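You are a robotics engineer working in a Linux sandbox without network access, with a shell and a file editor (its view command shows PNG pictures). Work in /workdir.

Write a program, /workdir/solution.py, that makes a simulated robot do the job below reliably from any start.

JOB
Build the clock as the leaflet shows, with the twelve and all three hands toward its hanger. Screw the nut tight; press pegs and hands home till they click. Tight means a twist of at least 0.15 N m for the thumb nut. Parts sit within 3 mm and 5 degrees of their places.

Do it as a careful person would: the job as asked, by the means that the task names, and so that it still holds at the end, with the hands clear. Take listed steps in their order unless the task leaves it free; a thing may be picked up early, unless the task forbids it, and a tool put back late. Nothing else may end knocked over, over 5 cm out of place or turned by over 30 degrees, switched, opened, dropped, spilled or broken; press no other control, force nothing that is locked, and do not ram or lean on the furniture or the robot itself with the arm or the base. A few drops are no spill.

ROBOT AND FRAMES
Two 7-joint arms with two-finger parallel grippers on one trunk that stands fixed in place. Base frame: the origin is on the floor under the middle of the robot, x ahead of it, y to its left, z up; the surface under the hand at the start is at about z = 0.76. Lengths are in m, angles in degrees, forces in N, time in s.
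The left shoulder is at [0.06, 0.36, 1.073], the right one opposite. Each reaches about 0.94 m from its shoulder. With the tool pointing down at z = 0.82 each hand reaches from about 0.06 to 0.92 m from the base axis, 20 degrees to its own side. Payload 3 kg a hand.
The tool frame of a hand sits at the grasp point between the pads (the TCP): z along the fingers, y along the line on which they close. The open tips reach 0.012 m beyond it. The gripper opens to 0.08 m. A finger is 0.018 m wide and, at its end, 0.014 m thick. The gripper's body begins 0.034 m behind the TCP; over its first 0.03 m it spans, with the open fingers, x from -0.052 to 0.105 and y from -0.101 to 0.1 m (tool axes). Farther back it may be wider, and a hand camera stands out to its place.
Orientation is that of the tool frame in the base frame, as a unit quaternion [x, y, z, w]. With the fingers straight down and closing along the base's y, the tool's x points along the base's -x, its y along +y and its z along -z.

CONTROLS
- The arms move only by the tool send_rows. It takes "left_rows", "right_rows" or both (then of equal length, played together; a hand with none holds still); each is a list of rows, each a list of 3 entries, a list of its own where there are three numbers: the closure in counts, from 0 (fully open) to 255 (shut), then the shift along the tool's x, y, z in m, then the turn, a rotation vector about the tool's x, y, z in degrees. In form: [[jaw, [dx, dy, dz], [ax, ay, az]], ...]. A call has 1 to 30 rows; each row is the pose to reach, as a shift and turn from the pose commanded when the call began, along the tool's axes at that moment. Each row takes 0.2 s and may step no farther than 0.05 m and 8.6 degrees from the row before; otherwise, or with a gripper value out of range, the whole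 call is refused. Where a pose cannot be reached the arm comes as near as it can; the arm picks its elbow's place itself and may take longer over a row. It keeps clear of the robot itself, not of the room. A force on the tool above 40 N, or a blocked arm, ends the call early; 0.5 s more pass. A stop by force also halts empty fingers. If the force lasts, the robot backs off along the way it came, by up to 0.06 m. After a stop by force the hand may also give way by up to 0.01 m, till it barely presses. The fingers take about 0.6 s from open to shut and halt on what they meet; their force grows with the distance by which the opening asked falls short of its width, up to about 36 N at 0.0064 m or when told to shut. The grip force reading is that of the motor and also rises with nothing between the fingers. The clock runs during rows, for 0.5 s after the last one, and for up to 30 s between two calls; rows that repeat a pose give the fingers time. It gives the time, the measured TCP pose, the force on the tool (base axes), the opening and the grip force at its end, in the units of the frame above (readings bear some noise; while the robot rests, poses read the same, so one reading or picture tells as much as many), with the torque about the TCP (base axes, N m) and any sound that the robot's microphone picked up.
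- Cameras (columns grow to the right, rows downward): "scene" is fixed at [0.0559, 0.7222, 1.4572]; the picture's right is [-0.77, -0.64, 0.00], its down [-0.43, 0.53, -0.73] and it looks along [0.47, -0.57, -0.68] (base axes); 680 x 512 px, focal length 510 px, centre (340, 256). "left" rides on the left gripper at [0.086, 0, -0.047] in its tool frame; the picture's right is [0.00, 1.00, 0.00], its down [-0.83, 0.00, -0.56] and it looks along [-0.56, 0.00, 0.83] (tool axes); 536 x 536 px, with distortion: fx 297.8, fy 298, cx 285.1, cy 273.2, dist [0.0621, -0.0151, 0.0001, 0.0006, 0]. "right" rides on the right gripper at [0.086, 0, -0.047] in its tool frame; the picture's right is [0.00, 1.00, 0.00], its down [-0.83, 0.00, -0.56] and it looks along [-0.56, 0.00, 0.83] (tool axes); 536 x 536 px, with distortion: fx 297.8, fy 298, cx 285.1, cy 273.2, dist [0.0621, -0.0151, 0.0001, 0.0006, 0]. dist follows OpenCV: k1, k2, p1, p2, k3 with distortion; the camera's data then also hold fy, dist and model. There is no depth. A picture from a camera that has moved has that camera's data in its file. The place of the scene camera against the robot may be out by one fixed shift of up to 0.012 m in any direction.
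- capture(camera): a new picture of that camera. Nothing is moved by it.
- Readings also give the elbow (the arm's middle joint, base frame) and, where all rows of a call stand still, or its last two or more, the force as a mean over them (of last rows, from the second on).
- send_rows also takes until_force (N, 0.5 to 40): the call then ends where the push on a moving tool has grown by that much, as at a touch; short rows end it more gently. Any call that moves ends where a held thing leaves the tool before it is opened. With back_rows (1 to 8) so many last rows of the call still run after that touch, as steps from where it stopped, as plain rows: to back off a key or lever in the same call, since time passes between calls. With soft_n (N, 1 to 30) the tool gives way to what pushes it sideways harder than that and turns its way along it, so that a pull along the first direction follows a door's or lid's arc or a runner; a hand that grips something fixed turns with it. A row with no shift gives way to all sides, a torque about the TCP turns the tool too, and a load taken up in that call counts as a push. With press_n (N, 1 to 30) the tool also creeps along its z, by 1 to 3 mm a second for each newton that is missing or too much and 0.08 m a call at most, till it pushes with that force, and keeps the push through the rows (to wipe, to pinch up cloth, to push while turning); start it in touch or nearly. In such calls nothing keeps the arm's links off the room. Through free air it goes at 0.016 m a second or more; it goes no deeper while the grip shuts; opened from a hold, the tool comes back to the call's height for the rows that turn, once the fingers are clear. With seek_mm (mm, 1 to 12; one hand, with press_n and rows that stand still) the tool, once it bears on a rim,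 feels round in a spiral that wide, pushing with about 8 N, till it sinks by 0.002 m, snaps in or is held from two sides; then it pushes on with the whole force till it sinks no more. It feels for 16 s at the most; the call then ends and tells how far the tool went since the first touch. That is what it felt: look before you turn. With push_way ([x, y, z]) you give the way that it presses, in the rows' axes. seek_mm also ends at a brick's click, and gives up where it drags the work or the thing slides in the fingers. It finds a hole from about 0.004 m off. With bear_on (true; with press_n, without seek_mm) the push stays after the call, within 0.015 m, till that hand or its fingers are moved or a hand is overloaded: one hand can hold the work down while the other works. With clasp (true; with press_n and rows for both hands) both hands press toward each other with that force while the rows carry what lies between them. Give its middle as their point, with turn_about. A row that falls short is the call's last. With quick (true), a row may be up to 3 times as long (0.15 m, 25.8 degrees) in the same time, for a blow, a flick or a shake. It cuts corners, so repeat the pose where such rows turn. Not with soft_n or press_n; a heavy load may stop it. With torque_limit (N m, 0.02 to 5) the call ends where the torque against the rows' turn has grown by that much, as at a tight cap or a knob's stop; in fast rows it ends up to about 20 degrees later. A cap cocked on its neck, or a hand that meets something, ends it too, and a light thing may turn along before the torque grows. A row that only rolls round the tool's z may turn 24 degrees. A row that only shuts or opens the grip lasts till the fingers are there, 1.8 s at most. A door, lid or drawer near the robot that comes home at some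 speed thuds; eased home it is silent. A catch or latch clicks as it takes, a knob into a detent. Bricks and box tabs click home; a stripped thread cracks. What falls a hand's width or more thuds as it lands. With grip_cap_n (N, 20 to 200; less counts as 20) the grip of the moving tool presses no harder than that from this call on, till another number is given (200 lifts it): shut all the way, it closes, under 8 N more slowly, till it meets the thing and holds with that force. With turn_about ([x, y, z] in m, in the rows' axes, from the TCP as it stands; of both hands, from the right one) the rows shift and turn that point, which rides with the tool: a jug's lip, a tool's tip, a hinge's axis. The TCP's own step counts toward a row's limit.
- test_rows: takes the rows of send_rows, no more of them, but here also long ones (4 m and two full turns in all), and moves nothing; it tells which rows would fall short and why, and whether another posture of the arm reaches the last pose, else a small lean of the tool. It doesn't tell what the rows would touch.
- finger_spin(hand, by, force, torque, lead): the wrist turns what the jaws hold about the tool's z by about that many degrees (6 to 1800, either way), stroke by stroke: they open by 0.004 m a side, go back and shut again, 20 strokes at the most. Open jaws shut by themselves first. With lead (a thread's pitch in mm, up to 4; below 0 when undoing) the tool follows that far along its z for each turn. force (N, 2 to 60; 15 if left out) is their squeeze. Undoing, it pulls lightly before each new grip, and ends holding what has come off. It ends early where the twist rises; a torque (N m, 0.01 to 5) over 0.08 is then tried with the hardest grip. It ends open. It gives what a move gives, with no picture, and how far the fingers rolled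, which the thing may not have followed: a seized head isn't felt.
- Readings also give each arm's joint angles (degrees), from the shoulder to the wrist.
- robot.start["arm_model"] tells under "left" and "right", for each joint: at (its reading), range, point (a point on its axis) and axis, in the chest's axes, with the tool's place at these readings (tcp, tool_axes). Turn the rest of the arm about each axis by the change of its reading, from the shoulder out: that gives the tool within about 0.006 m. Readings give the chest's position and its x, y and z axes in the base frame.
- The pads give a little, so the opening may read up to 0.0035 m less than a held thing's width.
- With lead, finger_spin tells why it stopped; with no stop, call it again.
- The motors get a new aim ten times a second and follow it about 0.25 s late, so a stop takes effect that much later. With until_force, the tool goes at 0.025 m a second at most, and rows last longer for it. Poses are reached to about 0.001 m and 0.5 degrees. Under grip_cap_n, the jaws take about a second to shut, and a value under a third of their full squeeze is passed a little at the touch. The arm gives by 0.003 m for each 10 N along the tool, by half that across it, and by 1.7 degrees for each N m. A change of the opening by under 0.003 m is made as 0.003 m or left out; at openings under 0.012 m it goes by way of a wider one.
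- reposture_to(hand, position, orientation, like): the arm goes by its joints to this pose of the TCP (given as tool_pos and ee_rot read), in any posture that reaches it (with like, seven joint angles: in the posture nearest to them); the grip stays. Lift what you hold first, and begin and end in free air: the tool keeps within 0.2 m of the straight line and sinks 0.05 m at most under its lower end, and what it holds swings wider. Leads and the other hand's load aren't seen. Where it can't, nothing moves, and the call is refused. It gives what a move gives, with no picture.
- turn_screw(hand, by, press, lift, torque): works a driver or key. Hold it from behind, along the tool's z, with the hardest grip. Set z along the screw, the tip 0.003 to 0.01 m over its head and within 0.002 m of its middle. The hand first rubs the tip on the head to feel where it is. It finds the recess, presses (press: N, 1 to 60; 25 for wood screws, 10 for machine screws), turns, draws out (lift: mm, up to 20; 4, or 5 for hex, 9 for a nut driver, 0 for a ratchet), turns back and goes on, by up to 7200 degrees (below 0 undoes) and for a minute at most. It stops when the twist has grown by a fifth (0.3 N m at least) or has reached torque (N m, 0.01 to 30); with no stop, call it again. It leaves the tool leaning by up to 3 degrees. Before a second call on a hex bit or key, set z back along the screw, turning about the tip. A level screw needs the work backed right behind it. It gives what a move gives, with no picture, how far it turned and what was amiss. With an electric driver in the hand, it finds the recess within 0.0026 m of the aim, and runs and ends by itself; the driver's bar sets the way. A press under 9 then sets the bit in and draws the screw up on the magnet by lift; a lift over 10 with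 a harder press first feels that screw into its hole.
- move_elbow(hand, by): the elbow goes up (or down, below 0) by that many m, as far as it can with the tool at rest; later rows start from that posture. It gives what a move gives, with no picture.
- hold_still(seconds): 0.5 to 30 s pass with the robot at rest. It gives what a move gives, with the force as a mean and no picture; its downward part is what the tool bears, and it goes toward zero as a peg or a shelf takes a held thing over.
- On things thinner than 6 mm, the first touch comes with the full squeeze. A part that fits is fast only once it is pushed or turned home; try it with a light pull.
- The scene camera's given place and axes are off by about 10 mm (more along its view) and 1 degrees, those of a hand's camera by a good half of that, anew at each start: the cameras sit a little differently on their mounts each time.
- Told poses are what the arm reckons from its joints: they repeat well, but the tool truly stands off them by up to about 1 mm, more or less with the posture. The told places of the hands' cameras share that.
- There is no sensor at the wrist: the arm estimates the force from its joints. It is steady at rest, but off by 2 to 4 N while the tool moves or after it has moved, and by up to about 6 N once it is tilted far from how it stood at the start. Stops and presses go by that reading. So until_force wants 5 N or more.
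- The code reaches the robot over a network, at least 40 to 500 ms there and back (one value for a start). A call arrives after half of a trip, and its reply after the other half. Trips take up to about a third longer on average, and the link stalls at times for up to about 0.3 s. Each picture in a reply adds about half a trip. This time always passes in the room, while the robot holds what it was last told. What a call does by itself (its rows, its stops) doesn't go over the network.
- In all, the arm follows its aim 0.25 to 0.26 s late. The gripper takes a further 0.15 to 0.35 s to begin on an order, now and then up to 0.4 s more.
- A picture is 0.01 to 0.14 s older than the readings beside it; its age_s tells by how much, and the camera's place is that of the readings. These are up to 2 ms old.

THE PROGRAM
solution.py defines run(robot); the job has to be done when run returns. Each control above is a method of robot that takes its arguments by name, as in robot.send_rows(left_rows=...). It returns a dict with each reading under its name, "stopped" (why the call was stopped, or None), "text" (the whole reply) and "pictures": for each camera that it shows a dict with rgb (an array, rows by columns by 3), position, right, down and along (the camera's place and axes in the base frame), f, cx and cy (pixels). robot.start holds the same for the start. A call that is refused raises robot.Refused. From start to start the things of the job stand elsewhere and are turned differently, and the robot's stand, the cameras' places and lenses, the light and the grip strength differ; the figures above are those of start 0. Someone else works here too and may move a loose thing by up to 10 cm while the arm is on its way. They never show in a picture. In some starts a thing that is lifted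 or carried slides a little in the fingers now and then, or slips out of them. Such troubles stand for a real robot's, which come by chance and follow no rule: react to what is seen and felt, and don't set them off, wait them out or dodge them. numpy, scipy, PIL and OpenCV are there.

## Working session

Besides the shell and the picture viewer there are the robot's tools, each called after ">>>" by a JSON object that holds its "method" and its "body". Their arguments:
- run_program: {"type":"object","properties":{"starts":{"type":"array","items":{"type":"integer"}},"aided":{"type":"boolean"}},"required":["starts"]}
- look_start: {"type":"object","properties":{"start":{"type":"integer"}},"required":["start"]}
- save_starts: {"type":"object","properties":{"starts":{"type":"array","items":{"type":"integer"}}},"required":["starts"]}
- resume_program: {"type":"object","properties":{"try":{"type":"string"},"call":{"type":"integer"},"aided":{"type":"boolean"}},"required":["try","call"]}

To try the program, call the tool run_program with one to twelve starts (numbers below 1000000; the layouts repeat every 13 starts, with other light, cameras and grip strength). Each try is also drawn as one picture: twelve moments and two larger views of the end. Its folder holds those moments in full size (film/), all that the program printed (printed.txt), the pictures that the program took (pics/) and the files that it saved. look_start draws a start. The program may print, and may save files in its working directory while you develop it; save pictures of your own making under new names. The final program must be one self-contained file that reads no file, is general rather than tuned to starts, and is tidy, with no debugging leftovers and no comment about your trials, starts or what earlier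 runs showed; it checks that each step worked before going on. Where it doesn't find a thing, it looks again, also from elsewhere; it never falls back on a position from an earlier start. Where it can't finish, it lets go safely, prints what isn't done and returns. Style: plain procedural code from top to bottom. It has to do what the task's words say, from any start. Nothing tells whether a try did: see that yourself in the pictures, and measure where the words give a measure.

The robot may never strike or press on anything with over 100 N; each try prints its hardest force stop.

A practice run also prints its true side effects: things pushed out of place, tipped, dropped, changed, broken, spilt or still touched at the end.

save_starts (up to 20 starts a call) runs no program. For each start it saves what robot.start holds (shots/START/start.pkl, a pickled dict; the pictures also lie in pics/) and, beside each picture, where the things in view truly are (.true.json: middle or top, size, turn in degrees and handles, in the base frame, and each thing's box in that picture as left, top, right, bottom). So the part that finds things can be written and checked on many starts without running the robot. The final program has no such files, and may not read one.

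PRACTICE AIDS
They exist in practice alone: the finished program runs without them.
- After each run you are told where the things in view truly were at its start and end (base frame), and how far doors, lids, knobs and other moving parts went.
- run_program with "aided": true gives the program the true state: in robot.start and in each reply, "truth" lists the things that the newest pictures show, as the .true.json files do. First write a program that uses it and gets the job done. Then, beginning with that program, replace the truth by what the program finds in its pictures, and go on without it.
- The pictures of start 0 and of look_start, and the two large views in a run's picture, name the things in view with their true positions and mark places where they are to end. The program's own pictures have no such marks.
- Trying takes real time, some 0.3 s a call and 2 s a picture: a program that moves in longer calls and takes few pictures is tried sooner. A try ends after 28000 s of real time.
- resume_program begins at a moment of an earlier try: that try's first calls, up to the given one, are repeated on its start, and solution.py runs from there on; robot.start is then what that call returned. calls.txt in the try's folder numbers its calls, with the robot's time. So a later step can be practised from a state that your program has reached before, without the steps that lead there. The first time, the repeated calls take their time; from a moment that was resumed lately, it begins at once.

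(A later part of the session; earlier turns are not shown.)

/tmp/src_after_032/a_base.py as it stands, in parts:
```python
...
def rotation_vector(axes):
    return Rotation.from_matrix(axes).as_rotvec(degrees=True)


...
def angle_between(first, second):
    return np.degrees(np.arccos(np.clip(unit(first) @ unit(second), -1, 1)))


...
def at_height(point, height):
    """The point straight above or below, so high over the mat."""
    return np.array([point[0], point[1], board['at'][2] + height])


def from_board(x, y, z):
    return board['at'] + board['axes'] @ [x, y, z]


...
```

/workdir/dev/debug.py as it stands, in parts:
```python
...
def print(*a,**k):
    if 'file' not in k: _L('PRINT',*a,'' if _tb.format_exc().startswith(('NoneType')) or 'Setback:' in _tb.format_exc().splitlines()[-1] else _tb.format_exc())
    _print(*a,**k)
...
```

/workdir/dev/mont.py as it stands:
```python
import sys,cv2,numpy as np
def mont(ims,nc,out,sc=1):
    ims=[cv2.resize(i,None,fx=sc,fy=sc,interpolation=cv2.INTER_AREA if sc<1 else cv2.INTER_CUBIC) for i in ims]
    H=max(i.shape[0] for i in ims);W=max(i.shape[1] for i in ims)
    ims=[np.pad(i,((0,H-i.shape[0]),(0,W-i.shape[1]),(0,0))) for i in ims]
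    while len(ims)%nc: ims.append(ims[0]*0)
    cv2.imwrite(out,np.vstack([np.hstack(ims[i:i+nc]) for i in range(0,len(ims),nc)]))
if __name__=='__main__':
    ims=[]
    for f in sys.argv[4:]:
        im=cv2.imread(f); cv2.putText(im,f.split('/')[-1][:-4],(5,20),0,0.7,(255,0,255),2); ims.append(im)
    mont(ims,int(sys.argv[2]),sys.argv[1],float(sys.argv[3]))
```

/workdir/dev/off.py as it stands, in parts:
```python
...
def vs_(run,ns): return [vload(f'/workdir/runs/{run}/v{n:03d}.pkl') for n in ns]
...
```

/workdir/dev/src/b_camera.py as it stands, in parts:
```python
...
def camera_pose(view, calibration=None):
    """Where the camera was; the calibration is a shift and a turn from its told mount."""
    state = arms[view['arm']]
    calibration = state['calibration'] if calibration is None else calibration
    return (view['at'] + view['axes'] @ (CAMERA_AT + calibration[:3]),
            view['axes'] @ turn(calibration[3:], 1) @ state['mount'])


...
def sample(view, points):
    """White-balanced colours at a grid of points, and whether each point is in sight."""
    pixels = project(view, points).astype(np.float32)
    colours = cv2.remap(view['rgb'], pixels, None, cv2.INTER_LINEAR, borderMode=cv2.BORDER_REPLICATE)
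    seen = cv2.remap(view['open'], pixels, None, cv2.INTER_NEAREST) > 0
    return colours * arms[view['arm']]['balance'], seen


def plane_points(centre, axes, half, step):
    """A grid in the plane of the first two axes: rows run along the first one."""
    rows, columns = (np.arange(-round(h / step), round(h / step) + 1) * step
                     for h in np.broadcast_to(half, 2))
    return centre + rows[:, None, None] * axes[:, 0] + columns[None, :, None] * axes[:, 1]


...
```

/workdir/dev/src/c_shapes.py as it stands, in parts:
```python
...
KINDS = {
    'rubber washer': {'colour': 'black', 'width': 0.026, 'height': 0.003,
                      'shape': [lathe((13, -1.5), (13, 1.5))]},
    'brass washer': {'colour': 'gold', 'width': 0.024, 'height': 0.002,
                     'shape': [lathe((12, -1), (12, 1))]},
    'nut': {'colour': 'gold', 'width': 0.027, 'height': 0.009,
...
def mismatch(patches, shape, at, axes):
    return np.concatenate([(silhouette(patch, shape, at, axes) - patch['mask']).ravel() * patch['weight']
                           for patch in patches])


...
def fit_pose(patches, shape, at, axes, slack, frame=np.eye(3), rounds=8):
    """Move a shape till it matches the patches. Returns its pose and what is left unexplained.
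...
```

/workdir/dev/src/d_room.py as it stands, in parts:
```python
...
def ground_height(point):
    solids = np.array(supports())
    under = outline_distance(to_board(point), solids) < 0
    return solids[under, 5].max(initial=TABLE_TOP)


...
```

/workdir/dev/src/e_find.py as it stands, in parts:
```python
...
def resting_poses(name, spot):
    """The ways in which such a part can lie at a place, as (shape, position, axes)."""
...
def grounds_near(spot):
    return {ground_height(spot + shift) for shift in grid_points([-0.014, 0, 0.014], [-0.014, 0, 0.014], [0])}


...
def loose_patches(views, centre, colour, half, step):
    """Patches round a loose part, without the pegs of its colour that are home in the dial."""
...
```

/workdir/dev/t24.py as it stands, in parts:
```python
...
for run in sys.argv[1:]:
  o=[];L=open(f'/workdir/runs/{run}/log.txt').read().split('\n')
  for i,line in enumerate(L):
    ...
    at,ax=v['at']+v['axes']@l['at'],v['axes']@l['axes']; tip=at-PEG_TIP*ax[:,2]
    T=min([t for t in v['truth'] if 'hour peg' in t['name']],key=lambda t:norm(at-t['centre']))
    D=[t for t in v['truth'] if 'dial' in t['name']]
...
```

```bash
cd /workdir/dev; cat > t27.py <<'EOF'
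exec(open('off.py').read())
import re
def classes(views,name,spot):
    def in_sight(view): return sample(view, plane_points(spot, np.eye(3), 0.006, 0.003))[1].mean() > 0.7
    views = sorted(filter(in_sight, views), key=lambda view: norm(camera_pose(view)[0] - spot))[:3]
    if not views: return None
    uneven=len(grounds_near(spot))>1
    patches=loose_patches(views,spot,KINDS[name]['colour'],0.028,0.001); out={}
    poses=resting_poses(name,spot)
    for cl in (90,134,180,0):
        P=[p for p in poses if abs(angle_between(p[2][:,2],Z)-cl)<2]; tried=[]; best=np.inf
        for pose in sorted(P,key=lambda pose: np.sum(mismatch(patches,*pose)**2)):
            if len(tried)<4 and all(norm(rotation_vector(pose[2]@o.T))>25 for o in tried):
                tried.append(pose[2]); best=min(best,fit_pose(patches,*pose,[0.01,0.01,0.004 if uneven else 0.001,1,1,30],rounds=5)[2])
        out[cl]=best
    return out
res=[]
for run in sys.argv[1:]:
    for l in open(f'/workdir/runs/{run}/log.txt'):
        m=re.search(r'survey v(\d+)',l); jobs=[]
        if m and int(m[1])<25:
            vs=vs_(run,range(int(m[1])-4,int(m[1])+1)); T={tuple(t['centre']):t for v in vs for t in v['truth'] if 'hour peg' in t['name']}
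            jobs=[('far',vs,t) for t in T.values()]
        m=re.search(r'look_again v(\d+) \S+ (\w+ peg) b(\[.*?\]) up(\S+) hd(\S+)(.*) n(\d+)$',l)
        if m and int(m[7])<4:
            n,k=int(m[1]),int(m[7]); vs=vs_(run,range(n-k+1,n+1)); s=from_board(*np.array(eval(m[3]))/1000)
            jobs=[(f'n{min(k,2)}',vs,min([t for t in vs[-1]['truth'] if 'hour peg' in t['name']],key=lambda t:norm(s-t['centre'])))]
        for tag,vs,t in jobs:
            if t['tilt']<10 : continue
            spot=np.array(t['centre']); spot=at_height(spot,ground_height(spot)+0.005)
            o=classes(vs,t['name'].replace('hour ',''),spot)
            if o: res.append((run,vs[-1]['n'],tag,t['tilt'],o))
pickle.dump(res,open('/tmp/t27.pkl','wb'))
for tag in ('far','n1','n2'):
    for cl in (134,180):
        r=np.array([x[4][cl]/x[4][90] for x in res if x[2]==tag and 80<x[3]<100 and np.isfinite(x[4][cl])]); print(tag,cl,len(r),np.percentile(r,[0,2,5,10,25,50]).round(2))
for x in res:
    if not 80<x[3]<100: print(x[:4],{k:round(v/x[4][90],2) for k,v in x[4].items()})
EOF
timeout 560 python t27.py 037_start12{5,6,7,8,9} 037_start13{0,5,6} 032_start12{3,4}
```

```text
far 134 90 [0.29 0.49 0.52 0.6  0.73 0.95]
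far 180 90 [0.33 0.57 0.66 0.73 0.83 1.05]
n1 134 143 [0.46 0.51 0.57 0.66 0.86 3.1 ]
n1 180 143 [0.55 0.56 0.58 0.62 0.72 3.51]
n2 134 185 [0.58 0.64 0.67 0.77 1.09 1.42]
n2 180 185 [0.6  0.65 0.69 0.73 0.81 0.96]
('037_start127', 20, 'far', 180) {90: 1.0, 134: 0.91, 180: 0.4, 0: 0.63}
('037_start135', 84, 'n1', 180) {90: 1.0, 134: 0.87, 180: 0.35, 0: 0.42}
('037_start135', 85, 'n2', 180) {90: 1.0, 134: 1.04, 180: 0.41, 0: 0.84}
('037_start136', 202, 'n1', 135) {90: 1.0, 134: 0.48, 180: 2.59, 0: 2.21}
('037_start136', 203, 'n2', 135) {90: 1.0, 134: 0.31, 180: 1.26, 0: 1.34}
('037_start136', 204, 'n2', 135) {90: 1.0, 134: 0.36, 180: 1.52, 0: 1.51}
('037_start136', 212, 'n1', 118) {90: 1.0, 134: 0.46, 180: 1.5, 0: 1.08}
('037_start136', 213, 'n2', 118) {90: 1.0, 134: 0.57, 180: 1.91, 0: 1.75}
('037_start136', 214, 'n2', 118) {90: 1.0, 134: 0.59, 180: 1.63, 0: 1.47}
('032_start123', 75, 'n1', 109) {90: 1.0, 134: 2.32, 180: 4.4, 0: 4.25}
('032_start123', 76, 'n2', 109) {90: 1.0, 134: 1.37, 180: 1.88, 0: 2.06}
('032_start123', 136, 'n1', 15) {90: 1.0, 134: 1.19, 180: inf, 0: 0.4}
('032_start123', 137, 'n2', 15) {90: 1.0, 134: 1.28, 180: inf, 0: 0.75}
('032_start123', 166, 'n1', 55) {90: 1.0, 134: 0.22, 180: 0.95, 0: 0.89}
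('032_start123', 167, 'n2', 55) {90: 1.0, 134: 0.34, 180: 1.12, 0: 1.04}
('032_start123', 168, 'n2', 55) {90: 1.0, 134: 0.32, 180: 1.08, 0: 1.02}
('032_start123', 236, 'n1', 15) {90: 1.0, 134: 0.96, 180: inf, 0: 0.34}
('032_start123', 237, 'n2', 15) {90: 1.0, 134: 1.13, 180: inf, 0: 0.92}
('032_start123', 238, 'n2', 15) {90: 1.0, 134: 0.85, 180: inf, 0: 0.76}
('032_start124', 20, 'far', 180) {90: 1.0, 134: 0.71, 180: 0.5, 0: 0.71}
('032_start124', 144, 'n1', 180) {90: 1.0, 134: 1.01, 180: 0.1, 0: 0.14}
('032_start124', 145, 'n2', 180) {90: 1.0, 134: 1.25, 180: 0.54, 0: 0.57}
```

```bash
cd /workdir/dev; ls; wc -l src/*; cat build.sh; cat src/a_base.py
```

```text
build.sh
cal1.py
cal2.py
debug.py
e1.py
e10.py
e11.py
e12.py
e13.py
e14.py
e15.py
e16.py
e17.py
e18.py
e19.py
e2.py
e20.py
e21.py
e3.py
e4.py
e5.py
e6.py
e7.py
e8.py
e9.py
ed.py
geo.py
kin.py
lg.sh
lib0.py
lib1.py
mont.py
off.py
src
sv.py
t1.py
t10.py
t11.py
t12.py
t13.py
t14.py
t15.py
t16.py
t17.py
t18.py
t19.py
t2.py
t20.py
t21.py
t22.py
t23.py
t24.py
t25.py
t26.py
t27.py
t5.py
t6.py
t7.py
t8.py
t9.py
v.py
x1.py
x2.py
x3.py
x3a.py
x4.py
x5.py
x6.py
x7.py
x8.py
xr.py
   215 src/a_base.py
   151 src/b_camera.py
   138 src/c_shapes.py
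   321 src/d_room.py
   410 src/e_find.py
   531 src/f_grip.py
   538 src/g_steps.py
  2304 total
#!/bin/bash
# build.sh [extra.py]  -> debug build;  build.sh final -> final build
cd /workdir
if [ "$1" = final ]; then cat dev/src/*.py > solution.py; else cat dev/src/*.py dev/debug.py $1 > solution.py; fi
python -m pyflakes solution.py 2>/dev/null; python -m py_compile solution.py && wc -l solution.py
"""Build the wall clock of the leaflet with two arms and their hand cameras.

Lengths are in metres, angles in degrees and forces in newtons. A pose is a position ("at") and
a rotation matrix ("axes") in the base frame. The board frame has its origin on the work mat,
under the middle of the peg tray.
"""
import cv2
import numpy as np
from numpy.linalg import norm
from scipy import ndimage
from scipy.optimize import least_squares
from scipy.spatial.transform import Rotation

X, Y, Z = np.eye(3)
ARMS = ('right', 'left')
OTHER = {'left': 'right', 'right': 'left'}
SIDE = {'left': 1, 'right': -1}

FINGER_TIP = 0.012      # how far the tips reach beyond the TCP
FULL_OPENING = 0.08
TOUCH = 7               # force that ends a guarded move

robot_state = {}        # the robot, its newest readings and its arm model
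arms = {}               # for each arm: commanded pose, jaw, camera calibration, load
board = {}              # the board frame and what is known of the clock
parts = []              # the loose parts as they were last seen


class Setback(Exception):
    """A step went wrong in a way that another attempt may put right."""


# ---------------------------------------------------------------- geometry

def unit(vector):
    return vector / norm(vector)


def turn(axis, degrees):
    return cv2.Rodrigues(np.radians(degrees) * np.asarray(axis, float))[0]


def rotation_vector(axes):
    return Rotation.from_matrix(axes).as_rotvec(degrees=True)


def attitude(yaw, pitch=0, roll=0):
    """Tool axes. All zero: fingers down, camera toward the robot. Pitch lifts the camera."""
    return turn(Z, yaw) @ np.diag([-1., 1., -1.]) @ turn(Y, pitch) @ turn(X, roll)


def align(start, end):
    """The least rotation that takes one direction into another."""
    axis = np.cross(start, end)
    if norm(axis) < 1e-9:
        return np.eye(3) if start @ end > 0 else turn(X, 180)
    return turn(unit(axis), angle_between(start, end))


def angle_between(first, second):
    return np.degrees(np.arccos(np.clip(unit(first) @ unit(second), -1, 1)))


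def heading(vector):
    return np.degrees(np.arctan2(vector[1], vector[0]))


def wrap(degrees, period=360):
    return (degrees + period / 2) % period - period / 2


def level(vector):
    return vector * [1, 1, 0]


def at_height(point, height):
    """The point straight above or below, so high over the mat."""
    return np.array([point[0], point[1], board['at'][2] + height])


def from_board(x, y, z):
    return board['at'] + board['axes'] @ [x, y, z]


def to_board(points):
    return (points - board['at']) @ board['axes']


def grid_points(xs, ys, zs):
    return np.stack(np.meshgrid(xs, ys, zs), -1).reshape(-1, 3)


# ---------------------------------------------------------------- readings and kinematics

def call(control, **arguments):
    robot = robot_state['robot']
    try:
        reply = getattr(robot, control)(**arguments)
    except robot.Refused as refusal:
        raise Setback(f'{control} was refused: {refusal}') from None
    robot_state['readings'].update(reply)
    robot_state['clicks'] += any(word in line for line in reply.get('text', '').splitlines()
                                 if line.startswith('heard') for word in ('snap', 'click'))
    return reply


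def reading(arm, name):
    return np.array(robot_state['readings'][f'{arm}_{name}'])


def tool_pose(arm):
    return reading(arm, 'tool_pos'), Rotation.from_quat(reading(arm, 'ee_rot')).as_matrix()


def forward(arm, joints):
    """The tool pose for these joint angles, with a point on each joint's axis and that axis."""
    model = robot_state['model'][arm]
    rotation, shift = robot_state['chest_axes'], robot_state['chest_at']
    points, axes = [], []
    for point, axis, rest, angle in zip(model['point'], model['axis'], model['at'], joints):
        points.append(rotation @ point + shift)
        axes.append(rotation @ axis)
        step = turn(axes[-1], angle - rest)
        rotation, shift = step @ rotation, step @ (shift - points[-1]) + points[-1]
    tool_axes = rotation @ np.transpose(model['tool_axes'])
    return rotation @ model['tcp'] + shift, tool_axes, np.array(points), np.array(axes)


def refine_joints(arm, joints, at, axes):
    """Joint angles near the given ones that reach the pose, the third joint held; or None."""
    joints = np.array(joints, float)
    free = [0, 1, 3, 4, 5, 6]
    for _ in range(25):
        tool_at, tool_axes, points, joint_axes = forward(arm, joints)
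        error = np.r_[at - tool_at, 0.3 * cv2.Rodrigues(axes @ tool_axes.T)[0].ravel()]
        if np.abs(error).max() < 3e-4:
            return joints
        slopes = np.r_[np.cross(joint_axes, tool_at - points).T, 0.3 * joint_axes.T][:, free]
        step = np.degrees(np.linalg.solve(slopes.T @ slopes + 1e-4 * np.eye(6), slopes.T @ error))
        joints[free] += step * min(1, 20 / np.abs(step).max())
    return None


def within_range(arm, joints, spare=4):
    low, high = np.transpose(robot_state['model'][arm]['range'])
    return joints is not None and bool(np.all((joints > low + spare) & (joints < high - spare)))


def solve_joints(arm, at, axes, swing=0):
    """The elbow-up posture for a pose, with the third joint at `swing`; None if out of reach."""
    shoulder = forward(arm, robot_state['model'][arm]['at'])[2][0]
    bearing = heading(at - shoulder)
    lean = rotation_vector(align(-Z, axes[:, 2]))
    upright = align(axes[:, 2], -Z) @ axes
    roll = -SIDE[arm] * (bearing - heading(-upright[:, 0]))
    joints = np.array([-SIDE[arm] * bearing, 20, 0, 130, 0, 30, wrap(roll + 45) - 45])
    easy = shoulder + 0.5 * unit(level(at - shoulder)) + (at[2] - shoulder[2]) * Z
    for share in np.linspace(0, 1, 3 + int(norm(lean) / 25)):
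        joints[2] = swing * share
        joints = refine_joints(arm, joints, easy + share * (at - easy), turn(lean, share) @ upright)
        if joints is None:
            return None
    joints[6] = wrap(joints[6] + 45) - 45
    return joints if within_range(arm, joints) else None


# ---------------------------------------------------------------- short moves

def jaw_count(opening):
    return int(round(255 * (1 - opening / FULL_OPENING)))


def adopt_pose(arm):
    """Take the measured pose for the commanded one, as after a stop or a press."""
    arms[arm]['at'], arms[arm]['axes'] = tool_pose(arm)


def move(arm, at, axes=None, opening=None, step=0.04, **limits):
    """Move the tool in a straight line. Returns the robot's reply."""
    state = arms[arm]
    if opening is not None:
        state['jaw'] = jaw_count(opening)
    if axes is not None:
        state['aim'] = axes
    shift = state['axes'].T @ (at - state['at'])
    spin = rotation_vector(state['axes'].T @ state['aim'])
    count = int(np.clip(np.ceil(max(norm(shift) / step, norm(spin) / 8)), 1, 30))
    rows = [[state['jaw'], (shift * k / count).tolist(), (spin * k / count).tolist()]
            for k in range(1, count + 1)]
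    reply = call('send_rows', **{f'{arm}_rows': rows}, **limits)
    adopt_pose(arm)
    if not reply['stopped'] and norm(state['at'] - at) < 0.003:
        state['at'], state['axes'] = at, state['aim']
    return reply


def stand(arm, count=1, **limits):
    """Send rows that keep the pose, for the fingers or for a press."""
    rows = [[arms[arm]['jaw'], [0, 0, 0], [0, 0, 0]]] * count
    reply = call('send_rows', **{f'{arm}_rows': rows}, **limits)
    if reply['stopped'] or 'press_n' in limits:
        adopt_pose(arm)
    return reply


def set_opening(arm, opening):
    """Open or shut the fingers. Returns the gap that they then have."""
    arms[arm]['jaw'] = jaw_count(opening)
    stand(arm)
    return float(reading(arm, 'finger_gap'))


def back_off(arm, distance):
    """Draw the tool back along its own axis."""
    return move(arm, arms[arm]['at'] - distance * arms[arm]['aim'][:, 2])
```

```bash
cd /workdir/dev; cat src/b_camera.py src/c_shapes.py
```

```text
# ---------------------------------------------------------------- cameras

CAMERA_AT = np.array([0.086, 0, -0.047])


def told_axes(picture):
    left, _, right = np.linalg.svd(np.transpose([picture['right'], picture['down'], picture['along']]))
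    return left @ right


def look(arm):
    """Take a picture with this arm's camera. Its told place also gives the settled tool pose."""
    state = arms[arm]
    picture = call('capture', camera=arm)['pictures'][arm]
    state['axes'] = told_axes(picture) @ state['mount'].T
    state['at'] = picture['position'] - state['axes'] @ CAMERA_AT - state['offset']
    view = {'arm': arm, 'at': state['at'], 'axes': state['axes'],
            'rgb': cv2.GaussianBlur(picture['rgb'].astype(np.float32), (0, 0), 0.7),
            'focal': np.array([picture['f'], picture.get('fy', picture['f'])]),
            'centre': np.array([picture['cx'], picture['cy']]),
            'warp': np.array(picture.get('dist', np.zeros(5))),
            'gap': float(reading(arm, 'finger_gap'))}
    view['open'] = beside_fingers(view)
    return view


def camera_pose(view, calibration=None):
    """Where the camera was; the calibration is a shift and a turn from its told mount."""
    state = arms[view['arm']]
    calibration = state['calibration'] if calibration is None else calibration
    return (view['at'] + view['axes'] @ (CAMERA_AT + calibration[:3]),
            view['axes'] @ turn(calibration[3:], 1) @ state['mount'])


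def project(view, points, calibration=None):
    eye, axes = camera_pose(view, calibration)
    local = (points - eye) @ axes
    depth = np.maximum(local[..., 2], 1e-3)
    x, y = np.clip(local[..., 0] / depth, -1.5, 1.5), np.clip(local[..., 1] / depth, -1.5, 1.5)
    k1, k2, p1, p2, k3 = view['warp']
    r2 = x * x + y * y
    radial = 1 + r2 * (k1 + r2 * (k2 + r2 * k3))
    bent = np.stack([x * radial + 2 * p1 * x * y + p2 * (r2 + 2 * x * x),
                     y * radial + p1 * (r2 + 2 * y * y) + 2 * p2 * x * y], -1)
    return bent * view['focal'] + view['centre']


def beside_fingers(view):
    """A mask of the picture that is 0 where the gripper's own fingers are."""
    mask = np.ones(view['rgb'].shape[:2], np.uint8)
    inner = view['gap'] / 2
    pad = grid_points([-0.0095, 0.0095], [inner, inner + 0.016], [-0.014, 0.012])
    knuckle = np.r_[grid_points([-0.012, 0.012], [inner + 0.004, inner + 0.019], [-0.004]),
                    grid_points([-0.016, 0.016], [inner + 0.002, inner + 0.034], [-0.034, -0.06])]
    for side in (-1, 1):
        for piece in (pad, knuckle):
            corners = project(view, view['at'] + (piece * [1, side, 1]) @ view['axes'].T)
            cv2.fillConvexPoly(mask, cv2.convexHull(np.round(corners).astype(np.int32)), 0)
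    return mask


def sample(view, points):
    """White-balanced colours at a grid of points, and whether each point is in sight."""
    pixels = project(view, points).astype(np.float32)
    colours = cv2.remap(view['rgb'], pixels, None, cv2.INTER_LINEAR, borderMode=cv2.BORDER_REPLICATE)
    seen = cv2.remap(view['open'], pixels, None, cv2.INTER_NEAREST) > 0
    return colours * arms[view['arm']]['balance'], seen


def plane_points(centre, axes, half, step):
    """A grid in the plane of the first two axes: rows run along the first one."""
    rows, columns = (np.arange(-round(h / step), round(h / step) + 1) * step
                     for h in np.broadcast_to(half, 2))
    return centre + rows[:, None, None] * axes[:, 0] + columns[None, :, None] * axes[:, 1]


def tints(colours):
    """Log brightness, and how much redder than green and greener than blue."""
    red, green, blue = np.moveaxis(np.log(colours + 8), -1, 0)
    return green, red - green, green - blue


def ramp(values, low, high):
    return np.clip((values - low) / (high - low), 0, 1)


def disc(radius):
    size = 2 * int(round(radius)) + 1
    return cv2.getStructuringElement(cv2.MORPH_ELLIPSE, (size, size))


def colour_mask(colours, seen, colour, step):
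    """How much each sample looks like a part of this colour, from 0 to 1."""
    light, redness, yellowness = tints(colours)
    if colour == 'gold':
        mask = ramp(yellowness - np.abs(redness), 0.1, 0.42) * ramp(colours[..., 0] - colours[..., 2], 12, 28)
    elif colour == 'red':
        mask = ramp(redness - 1.5 * np.abs(yellowness), 0.17, 0.5)
    elif colour == 'blue':
        mask = ramp(-yellowness, 0.25, 0.55)
    elif colour == 'not white':
        # The white may lie in shadow, so an edge is judged against the light beside it.
        blue = colours[..., 2] / np.percentile(colours[..., 2][seen], 85)
        core = ((blue < 0.3) | (np.maximum(redness, yellowness) > 0.45)).astype(np.uint8)
        core = cv2.morphologyEx(core, cv2.MORPH_OPEN, disc(0.0012 / step))
        beside = np.maximum(cv2.dilate(blue, disc(0.0012 / step)), 0.42)
        mask = np.where(cv2.dilate(core, disc(0.0006 / step)), ramp(blue / beside, 0.95, 0.3), 0)
        mask = np.maximum(mask, cv2.erode(core, disc(0.0006 / step)))
    else:
        # Shadows are dark too, but they keep the mat's green.
        size = 2 * int(0.017 / step) + 1
        shade = cv2.morphologyEx(light, cv2.MORPH_CLOSE, np.ones((size, size), np.uint8)) - light
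        not_green = cv2.GaussianBlur(np.clip(redness - yellowness, -0.1, 0.15), (0, 0), 1)
        mask = (ramp(shade * (1 + 4 * not_green), 0.5, 1) * ramp(redness + yellowness, 0.4, 0.25)
                * ramp(-yellowness, 0.45, 0.3))
    mask = (mask * seen).astype(np.float32)
    if colour != 'black':
        # A glint has no colour, but lies between coloured sides.
        bridged = cv2.morphologyEx(mask, cv2.MORPH_CLOSE, disc(0.0025 / step))
        mask = np.where(colours.max(-1) > 215, bridged, mask)
    return mask


def fill_holes(mask):
    solid = mask > 0.5
    return np.where(ndimage.binary_erosion(ndimage.binary_fill_holes(solid), iterations=2), 1, mask)


def blobs(mask, points, smallest, largest, step):
    """The middles of the round blobs in a mask whose diameter lies in this range."""
    count, labels, stats, _ = cv2.connectedComponentsWithStats(mask.astype(np.uint8))
    found = []
    for label in range(1, count):
        diameter = 2 * np.sqrt(stats[label, cv2.CC_STAT_AREA] / np.pi) * step
        span = stats[label, 2:4].max() * step
        if smallest < diameter < largest and span < 1.15 * diameter + step:
            found.append(points[labels == label].mean(0))
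    return found


def dark_spots(view, centre, axes, half):
    """The peg holes that show in a light, flat face."""
    step = 0.0004
    points = plane_points(centre, axes, half, step)
    colours, seen = sample(view, points)
    light = colours.mean(-1)
    size = 2 * int(0.008 / step) + 1
    face = cv2.morphologyEx(light, cv2.MORPH_CLOSE, np.ones((size, size), np.uint8))
    return blobs((light < 0.63 * face) | ~seen, points, 0.004, 0.0085, step)


# ---------------------------------------------------------------- outlines of the parts

def lathe(*profile):
    """A convex body of revolution about z, from (radius, height) pairs in millimetres."""
    around = np.linspace(0, 2 * np.pi, 20, endpoint=False)
    return np.concatenate([np.c_[r * np.cos(around), r * np.sin(around), np.full(20, z)]
                           for r, z in profile]) / 1000


def blade(height, *profile):
    """A flat, convex strip along x, from (distance, half width) pairs in millimetres."""
    return np.array([[x, side * half, height + rise] for x, half in profile
                     for side in (-1, 1) for rise in (0, 1)]) / 1000


# Each part's frame lies in the middle of its head or hub: z is up on the clock, x along a blade.
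PEG_HEAD = lathe((7, -6), (7, 3), (4.5, 6))
PEG_CAP = lathe((7, 3), (4.5, 6))        # an upright peg's sides look dark
PEG = [PEG_HEAD, lathe((3, -6), (3, -12), (2, -13))]
HUB = lathe((7.5, -4.5), (7.5, 4.5))
WHITE_STEP = lathe((2.8, 59), (2.8, 69))        # on the shaft; it hides the gold behind it
KINDS = {
    'rubber washer': {'colour': 'black', 'width': 0.026, 'height': 0.003,
                      'shape': [lathe((13, -1.5), (13, 1.5))]},
    'brass washer': {'colour': 'gold', 'width': 0.024, 'height': 0.002,
                     'shape': [lathe((12, -1), (12, 1))]},
    'nut': {'colour': 'gold', 'width': 0.027, 'height': 0.009,
            'shape': [lathe((13, -4.5), (13, 4.5))]},
    'red peg': {'colour': 'red', 'width': 0.014, 'height': 0.012, 'shape': PEG},
    'gold peg': {'colour': 'gold', 'width': 0.014, 'height': 0.012, 'shape': PEG},
    'hour hand': {'colour': 'black', 'width': 0.015, 'height': 0.009,
                  'shape': [HUB, blade(-4.5, (0, 2), (30, 1.8)),
                            blade(-4.5, (26, 1.5), (36, 5.5), (50, 0))]},
    'minute hand': {'colour': 'black', 'width': 0.015, 'height': 0.009,
                    'shape': [HUB, blade(-4.5, (0, 2), (50, 1.6)),
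                              blade(-4.5, (45, 1.5), (58, 4), (80, 0))]},
    'second hand': {'colour': 'red', 'width': 0.013, 'height': 0.010,
                    'shape': [lathe((6.5, -5), (6.5, 3), (3, 5)), blade(-5, (0, 2), (70, 1.3), (84, 0))]},
    'dial': {'colour': 'blue', 'width': 0.042, 'height': 0.010,
             'shape': [lathe((21, -5), (21, 5)), lathe((95, -13), (95, -5))]},
}
POINTERS = ('hour hand', 'minute hand', 'second hand')
LOOK_ALIKES = {'nut': 'brass washer', 'brass washer': 'nut',
               'hour hand': 'minute hand', 'minute hand': 'hour hand',
               'red peg': 'second hand', 'second hand': 'red peg'}
STEM_WIDTH, PEG_LENGTH, PEG_TIP = 0.006, 0.019, 0.013
# How high over the mat the middle of each part sits on the shaft.
SEATS = {'rubber washer': 0.0275, 'dial': 0.042, 'brass washer': 0.048, 'nut': 0.053,
         'hour hand': 0.063, 'minute hand': 0.073, 'second hand': 0.083}
# A blurred edge shows in a mask as this power of the share that the part fills.
EDGE_POWER = {'gold': 2.7, 'red': 2.3, 'black': 1.2, 'not white': 1}


def reach_of(shape):
    return max(norm(piece, axis=1).max() for piece in shape)


def make_patch(view, centre, colour, half, step):
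    """The colour mask round a point, as a small pinhole camera aimed at that point sees it."""
    eye, camera_axes = camera_pose(view)
    distance = norm(centre - eye)
    along = (centre - eye) / distance
    right = unit(np.cross(camera_axes[:, 1], along))
    down = np.cross(along, right)
    points = plane_points(centre, np.c_[down, right], half, step)
    colours, seen = sample(view, points)
    mask = fill_holes(colour_mask(colours, seen, colour, step))
    seen &= ~hidden(eye, points, centre, colour)
    grain = max(distance / view['focal'][0], 0.0005)
    blur = max(0.7, 0.8 * grain / step)
    return {'eye': eye, 'axes': np.c_[right, down, along], 'scale': distance / step, 'step': step,
            'mask': mask * seen, 'seen': seen,
            'response': np.linspace(0, 1, 256, dtype=np.float32) ** EDGE_POWER[colour],
            'blur': cv2.getGaussianKernel(2 * int(2.5 * blur + 0.5) + 1, blur),
            'weight': float(0.5 * np.sqrt(step * 0.0005) / grain)}


def silhouette(patch, shape, at, axes):
    """The mask that a shape in this pose would give."""
    size, fine = len(patch['mask']), 2
    canvas = np.zeros((size * fine, size * fine), np.uint8)
    for piece in shape:
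        local = (piece @ axes.T + at - patch['eye']) @ patch['axes']
        pixels = local[:, :2] / local[:, 2:] * patch['scale'] * fine + (size * fine - 1) / 2
        hull = cv2.convexHull(np.round(16 * pixels).astype(np.int32))
        cv2.fillConvexPoly(canvas, hull, 0 if piece is WHITE_STEP else 255, shift=4)
    drawn = cv2.resize(canvas, (size, size), interpolation=cv2.INTER_AREA)
    drawn = cv2.sepFilter2D(drawn, -1, patch['blur'], patch['blur'])
    return cv2.LUT(drawn, patch['response']) * patch['seen']


def mismatch(patches, shape, at, axes):
    return np.concatenate([(silhouette(patch, shape, at, axes) - patch['mask']).ravel() * patch['weight']
                           for patch in patches])


def overlap(patches, shape, at, axes):
    """How well the masks agree with a pose close to its outline, from 0 to 1."""
    both = either = 1e-9
    for patch in patches:
        drawn = silhouette(patch, shape, at, axes)
        near = cv2.dilate((drawn > 0.2).astype(np.uint8), disc(0.003 / patch['step']))
        both += np.minimum(drawn, patch['mask']).sum() * patch['weight']
        either += (np.maximum(drawn, patch['mask']) * near).sum() * patch['weight']
    return both / either if either > 1 else 0


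def fit_pose(patches, shape, at, axes, slack, frame=np.eye(3), rounds=8):
    """Move a shape till it matches the patches. Returns its pose and what is left unexplained.

    `slack` tells how far it may be from the given pose: three shifts and three turns along the
    axes of `frame`. Where it is 0 the pose is held.
    """
    slack = np.array(slack, float)
    free = np.flatnonzero(slack)
    probes = np.repeat([patches[0]['step'], np.degrees(patches[0]['step'] / reach_of(shape))], 3)

    def pose(change):
        return at + frame @ change[:3], turn(frame @ change[3:], 1) @ axes

    def residuals(change):
        return np.r_[mismatch(patches, shape, *pose(change)), change[free] / slack[free]]

    change = np.zeros(6)
    left = residuals(change)
    for _ in range(rounds):
        slopes = np.array([residuals(change + probe / 2) - residuals(change - probe / 2)
                           for probe in np.diag(probes)[free]])
        step = np.zeros(6)
        step[free] = -np.linalg.solve(slopes @ slopes.T, slopes @ left) * probes[free]
        share, tried = min(((k, residuals(change + k * step)) for k in (0.5, 1, 2.5)),
                           key=lambda option: option[1] @ option[1])
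        if tried @ tried > left @ left - 0.02:
            break
        change, left = change + share * step, tried
    return (*pose(change), float(left @ left))
```

```bash
cd /workdir/dev; cat src/d_room.py
```

```text
# ---------------------------------------------------------------- what stands in the way

TABLE_HEIGHT = 0.76
# Heights over the mat, and outlines in the board frame as (x, y, half length, half width, radius).
TABLE_TOP, TRAY_TOP, POST_TOP, CASE_RIM, DIAL_FACE = -0.009, 0.010, 0.009, 0.029, 0.037
HANGER_TOP, MOVEMENT_TOP, DIAL_HUB_TOP, THREAD_TOP, SHAFT_TOP = 0.026, 0.026, 0.047, 0.059, 0.083
TABLE_EDGE, TABLE_END, MAT_EDGE = -0.228, -0.388, -0.21
TABLE = (TABLE_EDGE + 1, TABLE_END + 1, 1, 1, 0)
MAT = (MAT_EDGE + 0.165, 0.225, 0.165, 0.42, 0)
TRAY = (0, 0, 0.0625, 0.085, 0)
POSTS = ((0.015, -0.145), (-0.045, -0.145))
WALL = (0, -1.43, 2, 1, 0)
SHELF = (0.78, 0.69, 0.5, 1, 0)     # the back of the table, where tall things stand
FURNITURE_LEEWAY = -0.02            # wall, shelf and leaflet are reckoned this much too large
DIAL_RADIUS, HOLE_RING = 0.095, 0.072
TRAY_HOLES = grid_points([-0.044, 0, 0.044], [-0.066, -0.022, 0.022, 0.066], [0])
DIAL_HOLES = np.array([turn(Z, -30 * hour) @ X * HOLE_RING for hour in range(12)])


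def post(point, radius, top, margin):
    """An upright cylinder round a point, as a solid: outline, top and the room to leave it."""
    return (*to_board(point)[:2], 0, 0, radius, top, margin)


def height_of(point):
    return to_board(point)[..., 2]


def supports():
    """The solids on which a part can lie."""
    solids = [(*TABLE, TABLE_TOP, 0.0008), (*MAT, 0, 0.0008), (*TRAY, TRAY_TOP, 0.0012)]
    if 'face' in board:
        solids.append(post(board['face'], DIAL_RADIUS, DIAL_FACE, 0.0008))
    for part in parts:
        if part['kind'] == 'dial':
            solids.append(post(part['at'], DIAL_RADIUS, height_of(part['at']) - 0.005, 0.0012))
    return solids


def part_solids(part, with_body=True):
    kind, at, axes = KINDS[part['kind']], part['at'], part['axes']
    upright = abs(axes[2, 2]) > 0.8
    solids = []
    if with_body:
        radius = kind['width'] / 2 + (0 if upright else 0.0015)
        top = height_of(at) + (kind['height'] if upright else kind['width']) / 2
        solids.append(post(at, radius, top, 0.001))
        if 'peg' in part['kind']:
            stem = at - 0.0105 * axes[:, 2]
            solids.append(post(stem, 0.004, height_of(stem) + 0.003, 0.001))
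    if part['kind'] in POINTERS:
        for distance in np.r_[0.01, 0.014, 0.018, np.arange(0.024, reach_of(kind['shape']), 0.007)]:
            spot, half = at + axes @ [distance, 0, 0.0005 - kind['height'] / 2], 0.002 if distance < 0.02 else 0.004
            solids.append(post(spot, half, height_of(spot) + (0.0005 if upright else half), 0.0008))
    return solids


def obstacles(target=None):
    """All solids on the board but for the body of the part that is to be gripped."""
    shaft = board['shaft']
    solids = supports() + [(*spot, 0, 0, 0.006, POST_TOP + 0.008, 0.001) for spot in POSTS]
    solids += [post(shaft, 0.092, CASE_RIM, 0.003), post(shaft, 0.012, SHAFT_TOP, 0.005)]
    x, y, _ = to_board(shaft)
    for dx, dy in ((0.1, 0), (-0.1, 0), (0, 0.1), (0, -0.1)):       # the chocks round the case
        solids.append((x + dx, y + dy, 0.007 if dx else 0.03, 0.007 if dy else 0.03, 0, HANGER_TOP, 0.003))
    solids.append(post(shaft + 0.113 * board['hanger'], 0.019, HANGER_TOP, 0.002))
    if 'face' in board:
        solids.append(post(shaft, 0.021, THREAD_TOP, 0.002))
        solids += [post(hole_at(hour), 0.007, DIAL_FACE + 0.012, 0.0015) for hour in board['pegs']]
    for part in parts:
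        solids += part_solids(part, part is not target)
    return np.array(solids)


def hole_at(hour):
    return board['face'] + turn(Z, board['twelve']) @ DIAL_HOLES[hour % 12]


def outline_distance(local, solids):
    """For each point of the board frame and each solid, the level distance from its outline."""
    solids = np.asarray(solids)
    beyond = np.abs(local[..., None, :2] - solids[:, :2]) - solids[:, 2:4]
    return norm(np.maximum(beyond, 0), axis=-1) + np.minimum(beyond.max(-1), 0) - solids[:, 4]


def clearances(points, solids):
    """For each solid, the room that is left between it and the nearest of the points."""
    local = to_board(points)
    gaps = np.maximum(outline_distance(local, solids), local[:, 2:] - solids[:, 5])
    return gaps.min(0) - solids[:, 6]


def room_to_furniture(points, radii=0):
    """The least distance from the wall, the back of the table and the leaflet's sloping stand."""
    local = to_board(points)
    x, y, z = local.T
    wall, shelf = outline_distance(local, [WALL, SHELF]).T
    leaflet = np.max([0.085 - y, 0.81 * (0.15 - x) + 0.58 * (z - TABLE_TOP), z - 0.27], axis=0)
    return np.min(np.min([wall - 0.02, np.maximum(shelf, z - 0.3), leaflet], axis=0) - radii)


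def ground_height(point):
    solids = np.array(supports())
    under = outline_distance(to_board(point), solids) < 0
    return solids[under, 5].max(initial=TABLE_TOP)


def rays_to_height(eye, points, height):
    """Where the lines of sight through these points come down to a height over the mat."""
    drop = np.maximum(height_of(eye) - height_of(points), 1e-6)
    return eye + (points - eye) * ((height_of(eye) - height) / drop)[..., None]


def hidden(eye, points, centre, colour):
    """Which lines of sight tell nothing about a part at `centre`."""
    screens = [post(board['shaft'], 0.093, CASE_RIM, 0)] + supports()[2:]
    blocked = np.zeros(points.shape[:-1], bool)
    for solid in screens:
        if solid[5] > height_of(centre) and outline_distance(to_board(centre), [solid])[0] > -0.003:
            on_top = to_board(rays_to_height(eye, points, solid[5]))
            blocked |= outline_distance(on_top, [solid])[..., 0] < 0
    if colour == 'black':
        blocked |= outline_distance(to_board(rays_to_height(eye, points, TABLE_TOP)), [TABLE])[..., 0] > 0.002
    return blocked


def gripper_points(opening):
    """Points all over the gripper, in the tool frame."""
    inner = opening / 2
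    finger = np.r_[grid_points(np.linspace(-0.009, 0.009, 5), inner + np.linspace(0, 0.014, 4), [0.012]),
                   grid_points([-0.009, 0, 0.009], [inner, inner + 0.015], [0.004, -0.004]),
                   grid_points([-0.011, 0, 0.011], [inner + 0.012, inner + 0.022], [-0.016]),
                   grid_points([-0.012, 0, 0.012], [inner + 0.03], [-0.028])]
    return np.r_[finger, finger * [1, -1, 1],
                 grid_points(np.linspace(-0.032, 0.032, 5), np.linspace(-0.101, 0.101, 13), [-0.034]),
                 grid_points([-0.032, 0.032], [-0.101, 0.101], [-0.09]),
                 grid_points([-0.052], np.linspace(-0.04, 0.04, 5), [-0.06, -0.095]),
                 grid_points([0.07, 0.088, 0.105], [-0.016, 0, 0.016], [-0.03])]


def carried_points(arm):
    """Points on the gripper as it stands and on its load, in the tool frame."""
    points = gripper_points(max(float(reading(arm, 'finger_gap')), 0.02))
    load = arms[arm]['load']
    if load:
        outline = np.concatenate(KINDS[load['kind']]['shape'])
        points = np.r_[points, outline @ load['axes'].T + load['at']]
    return points


def arm_balls(arm, joints):
    """Middles and radii of balls that fill the arm from the shoulder to the fingers."""
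    at, axes, points, _ = forward(arm, joints)
    flange = at - 0.2 * axes[:, 2]
    links = np.r_[np.linspace(points[0], points[2], 4), np.linspace(points[3], points[4], 6), [flange]]
    hand = np.array([[0, 0, -0.13], [0, -0.065, -0.07], [0, 0, -0.07], [0, 0.065, -0.07],
                     [0.086, 0, -0.047], [0, 0, -0.01]])
    return (np.r_[links, hand @ axes.T + at],
            np.r_[[0.08] * 6, [0.07] * 5, 0.055, 0.045, 0.05, 0.045, 0.025, 0.03])


def room_for_links(arm, joints):
    middles, radii = arm_balls(arm, joints)
    return room_to_furniture(middles[:12], radii[:12]) if 'at' in board else 1


def room_between(arm, joints, other_joints):
    (mine, my_radii), (its, its_radii) = arm_balls(arm, joints), arm_balls(OTHER[arm], other_joints)
    return np.min(norm(mine[:, None] - its, axis=2) - my_radii[:, None] - its_radii)


# ---------------------------------------------------------------- long moves

def posture_for(arm, at, axes, swings=(0, -25, 25)):
    """A posture for the pose that keeps the arm's links off the furniture, or None."""
    for swing in swings:
        joints = solve_joints(arm, at, axes, swing)
        if joints is not None and room_for_links(arm, joints) > 0:
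            return joints
    return None


def joint_path(stops):
    path = [stops[0]]
    for start, end in zip(stops, stops[1:]):
        path += list(np.linspace(start, end, 3 + int(np.abs(end - start).max() / 5))[1:])
    return path


def keeps_room(rooms, wanted):
    """Whether a path has the wanted room all along, or about as much as its ends have."""
    return min(rooms) > min(wanted, rooms[0] - 0.002, rooms[-1] - 0.002)


def clear_of_things(arm, path):
    points = carried_points(arm)
    solids = obstacles() if 'at' in board else None
    rooms = []
    for joints in path:
        at, axes, _, _ = forward(arm, joints)
        placed = points @ axes.T + at
        if solids is None:
            rooms.append(placed[:, 2].min() - 0.95)
        else:
            rooms.append(min(clearances(placed, solids).min(), room_to_furniture(placed),
                             room_for_links(arm, joints)))
    return keeps_room(rooms, 0.018)


def clear_of_arm(arm, path, other_joints, wanted=0.05):
    rooms = [room_between(arm, joints, other_joints) for joints in path]
    return min(rooms) > min(wanted, rooms[0] - 0.002)


def routes(arm, goal):
    """Lists of postures that lead to the goal clear of all things, the shortest first."""
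    start = reading(arm, 'joint angles')

    def raised(joints, rise):
        at, axes, _, _ = forward(arm, joints)
        inward = -0.4 * rise * unit(level(at - forward(arm, joints)[2][0])) * (joints[3] < 100)
        return refine_joints(arm, joints, at + rise * Z + inward, axes)

    options = [[]]
    for rise in (0.05, 0.12, 0.25):
        above_start, above_goal = raised(start, rise), raised(goal, rise)
        options += [[above_goal], [above_start], [above_start, above_goal]]
    for stops in options:
        if all(within_range(arm, stop, 1) for stop in stops):
            path = joint_path([start, *stops, goal])
            if clear_of_things(arm, path):
                yield [*stops, goal], path


def check_load(arm, reply):
    """Raise a setback if the part has left the fingers."""
    load = arms[arm]['load']
    if load and ('left the tool' in (reply['stopped'] or '')
                 or reading(arm, 'finger_gap') < min(load['width'] - 0.0035, 0.7 * load['width'])):
        arms[arm]['load'] = None
        raise Setback(f'the {load["kind"]} slipped out of the fingers')


def follow(arm, stops):
    """Go from posture to posture. A way that the robot refuses is tried in shorter pieces."""
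    for joints in stops:
        at, axes, _, _ = forward(arm, joints)
        try:
            reply = call('reposture_to', hand=arm, position=at.tolist(), like=joints.tolist(),
                         orientation=Rotation.from_matrix(axes).as_quat().tolist())
        except Setback:
            start = reading(arm, 'joint angles')
            if np.abs(joints - start).max() > 12:
                follow(arm, [(start + joints) / 2, joints])
                continue
            reply = move(arm, at, axes, step=0.02)
        adopt_pose(arm)
        arms[arm]['aim'] = arms[arm]['axes']
        check_load(arm, reply)
        if reply['stopped'] or norm(arms[arm]['at'] - at) > 0.01:
            raise Setback(f'the {arm} arm did not get where it was sent')


def rest_postures(arm):
    spots = ([0.42, 0.36, 1.06], [0.42, 0.39, 1.22], [0.36, 0.39, 1.42], [0.3, 0.62, 1.2])
    return [solve_joints(arm, spot * np.array([1, SIDE[arm], 1]), attitude(0)) for spot in spots]


def step_aside(arm, goal):
    """Move an arm to a resting posture, if there is a way past the other one."""
    for stops, path in routes(arm, goal):
        if clear_of_arm(arm, path, reading(OTHER[arm], 'joint angles')):
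            follow(arm, stops)
            return True
    return False


def make_room(arm, path, wanted):
    """See to it that the other arm is clear of this arm's path. Returns whether it is."""
    other = OTHER[arm]
    if clear_of_arm(arm, path, reading(other, 'joint angles'), wanted):
        return True
    nearest = rest_postures(other)[0]
    return any(clear_of_arm(arm, path, rest, wanted)
               and (step_aside(other, rest) or step_aside(other, nearest) and step_aside(other, rest))
               for rest in rest_postures(other))


def travel(arm, joints, axes, company=False):
    """Go through free air to a posture. The other arm makes room, unless its company is wanted."""
    for wanted in (0.01,) if company else (0.05, 0.025):
        for stops, path in routes(arm, joints):
            if (clear_of_arm(arm, path, reading(OTHER[arm], 'joint angles'), wanted) if company
                    else make_room(arm, path, wanted)):
                follow(arm, stops)
                arms[arm]['aim'] = axes
                return
    board['blocked'].append((arm, forward(arm, joints)[0]))
    raise Setback(f'there is no free way for the {arm} arm')


def reach_in(arm, at):
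    """A guarded move along the tool's axis. Returns by how much it falls short.

    The force readings are rough, so a stop counts only if it comes again.
    """
    for _ in range(3):
        stopped = move(arm, at, step=0.005, until_force=TOUCH)['stopped']
        missing = (at - arms[arm]['at']) @ arms[arm]['aim'][:, 2] if stopped else 0
        if missing < 0.003:
            break
    return missing


def carry(arm, at, **limits):
    """A straight move that must end with the load still in the fingers."""
    reply = move(arm, at, **limits)
    check_load(arm, reply)
    return reply
```

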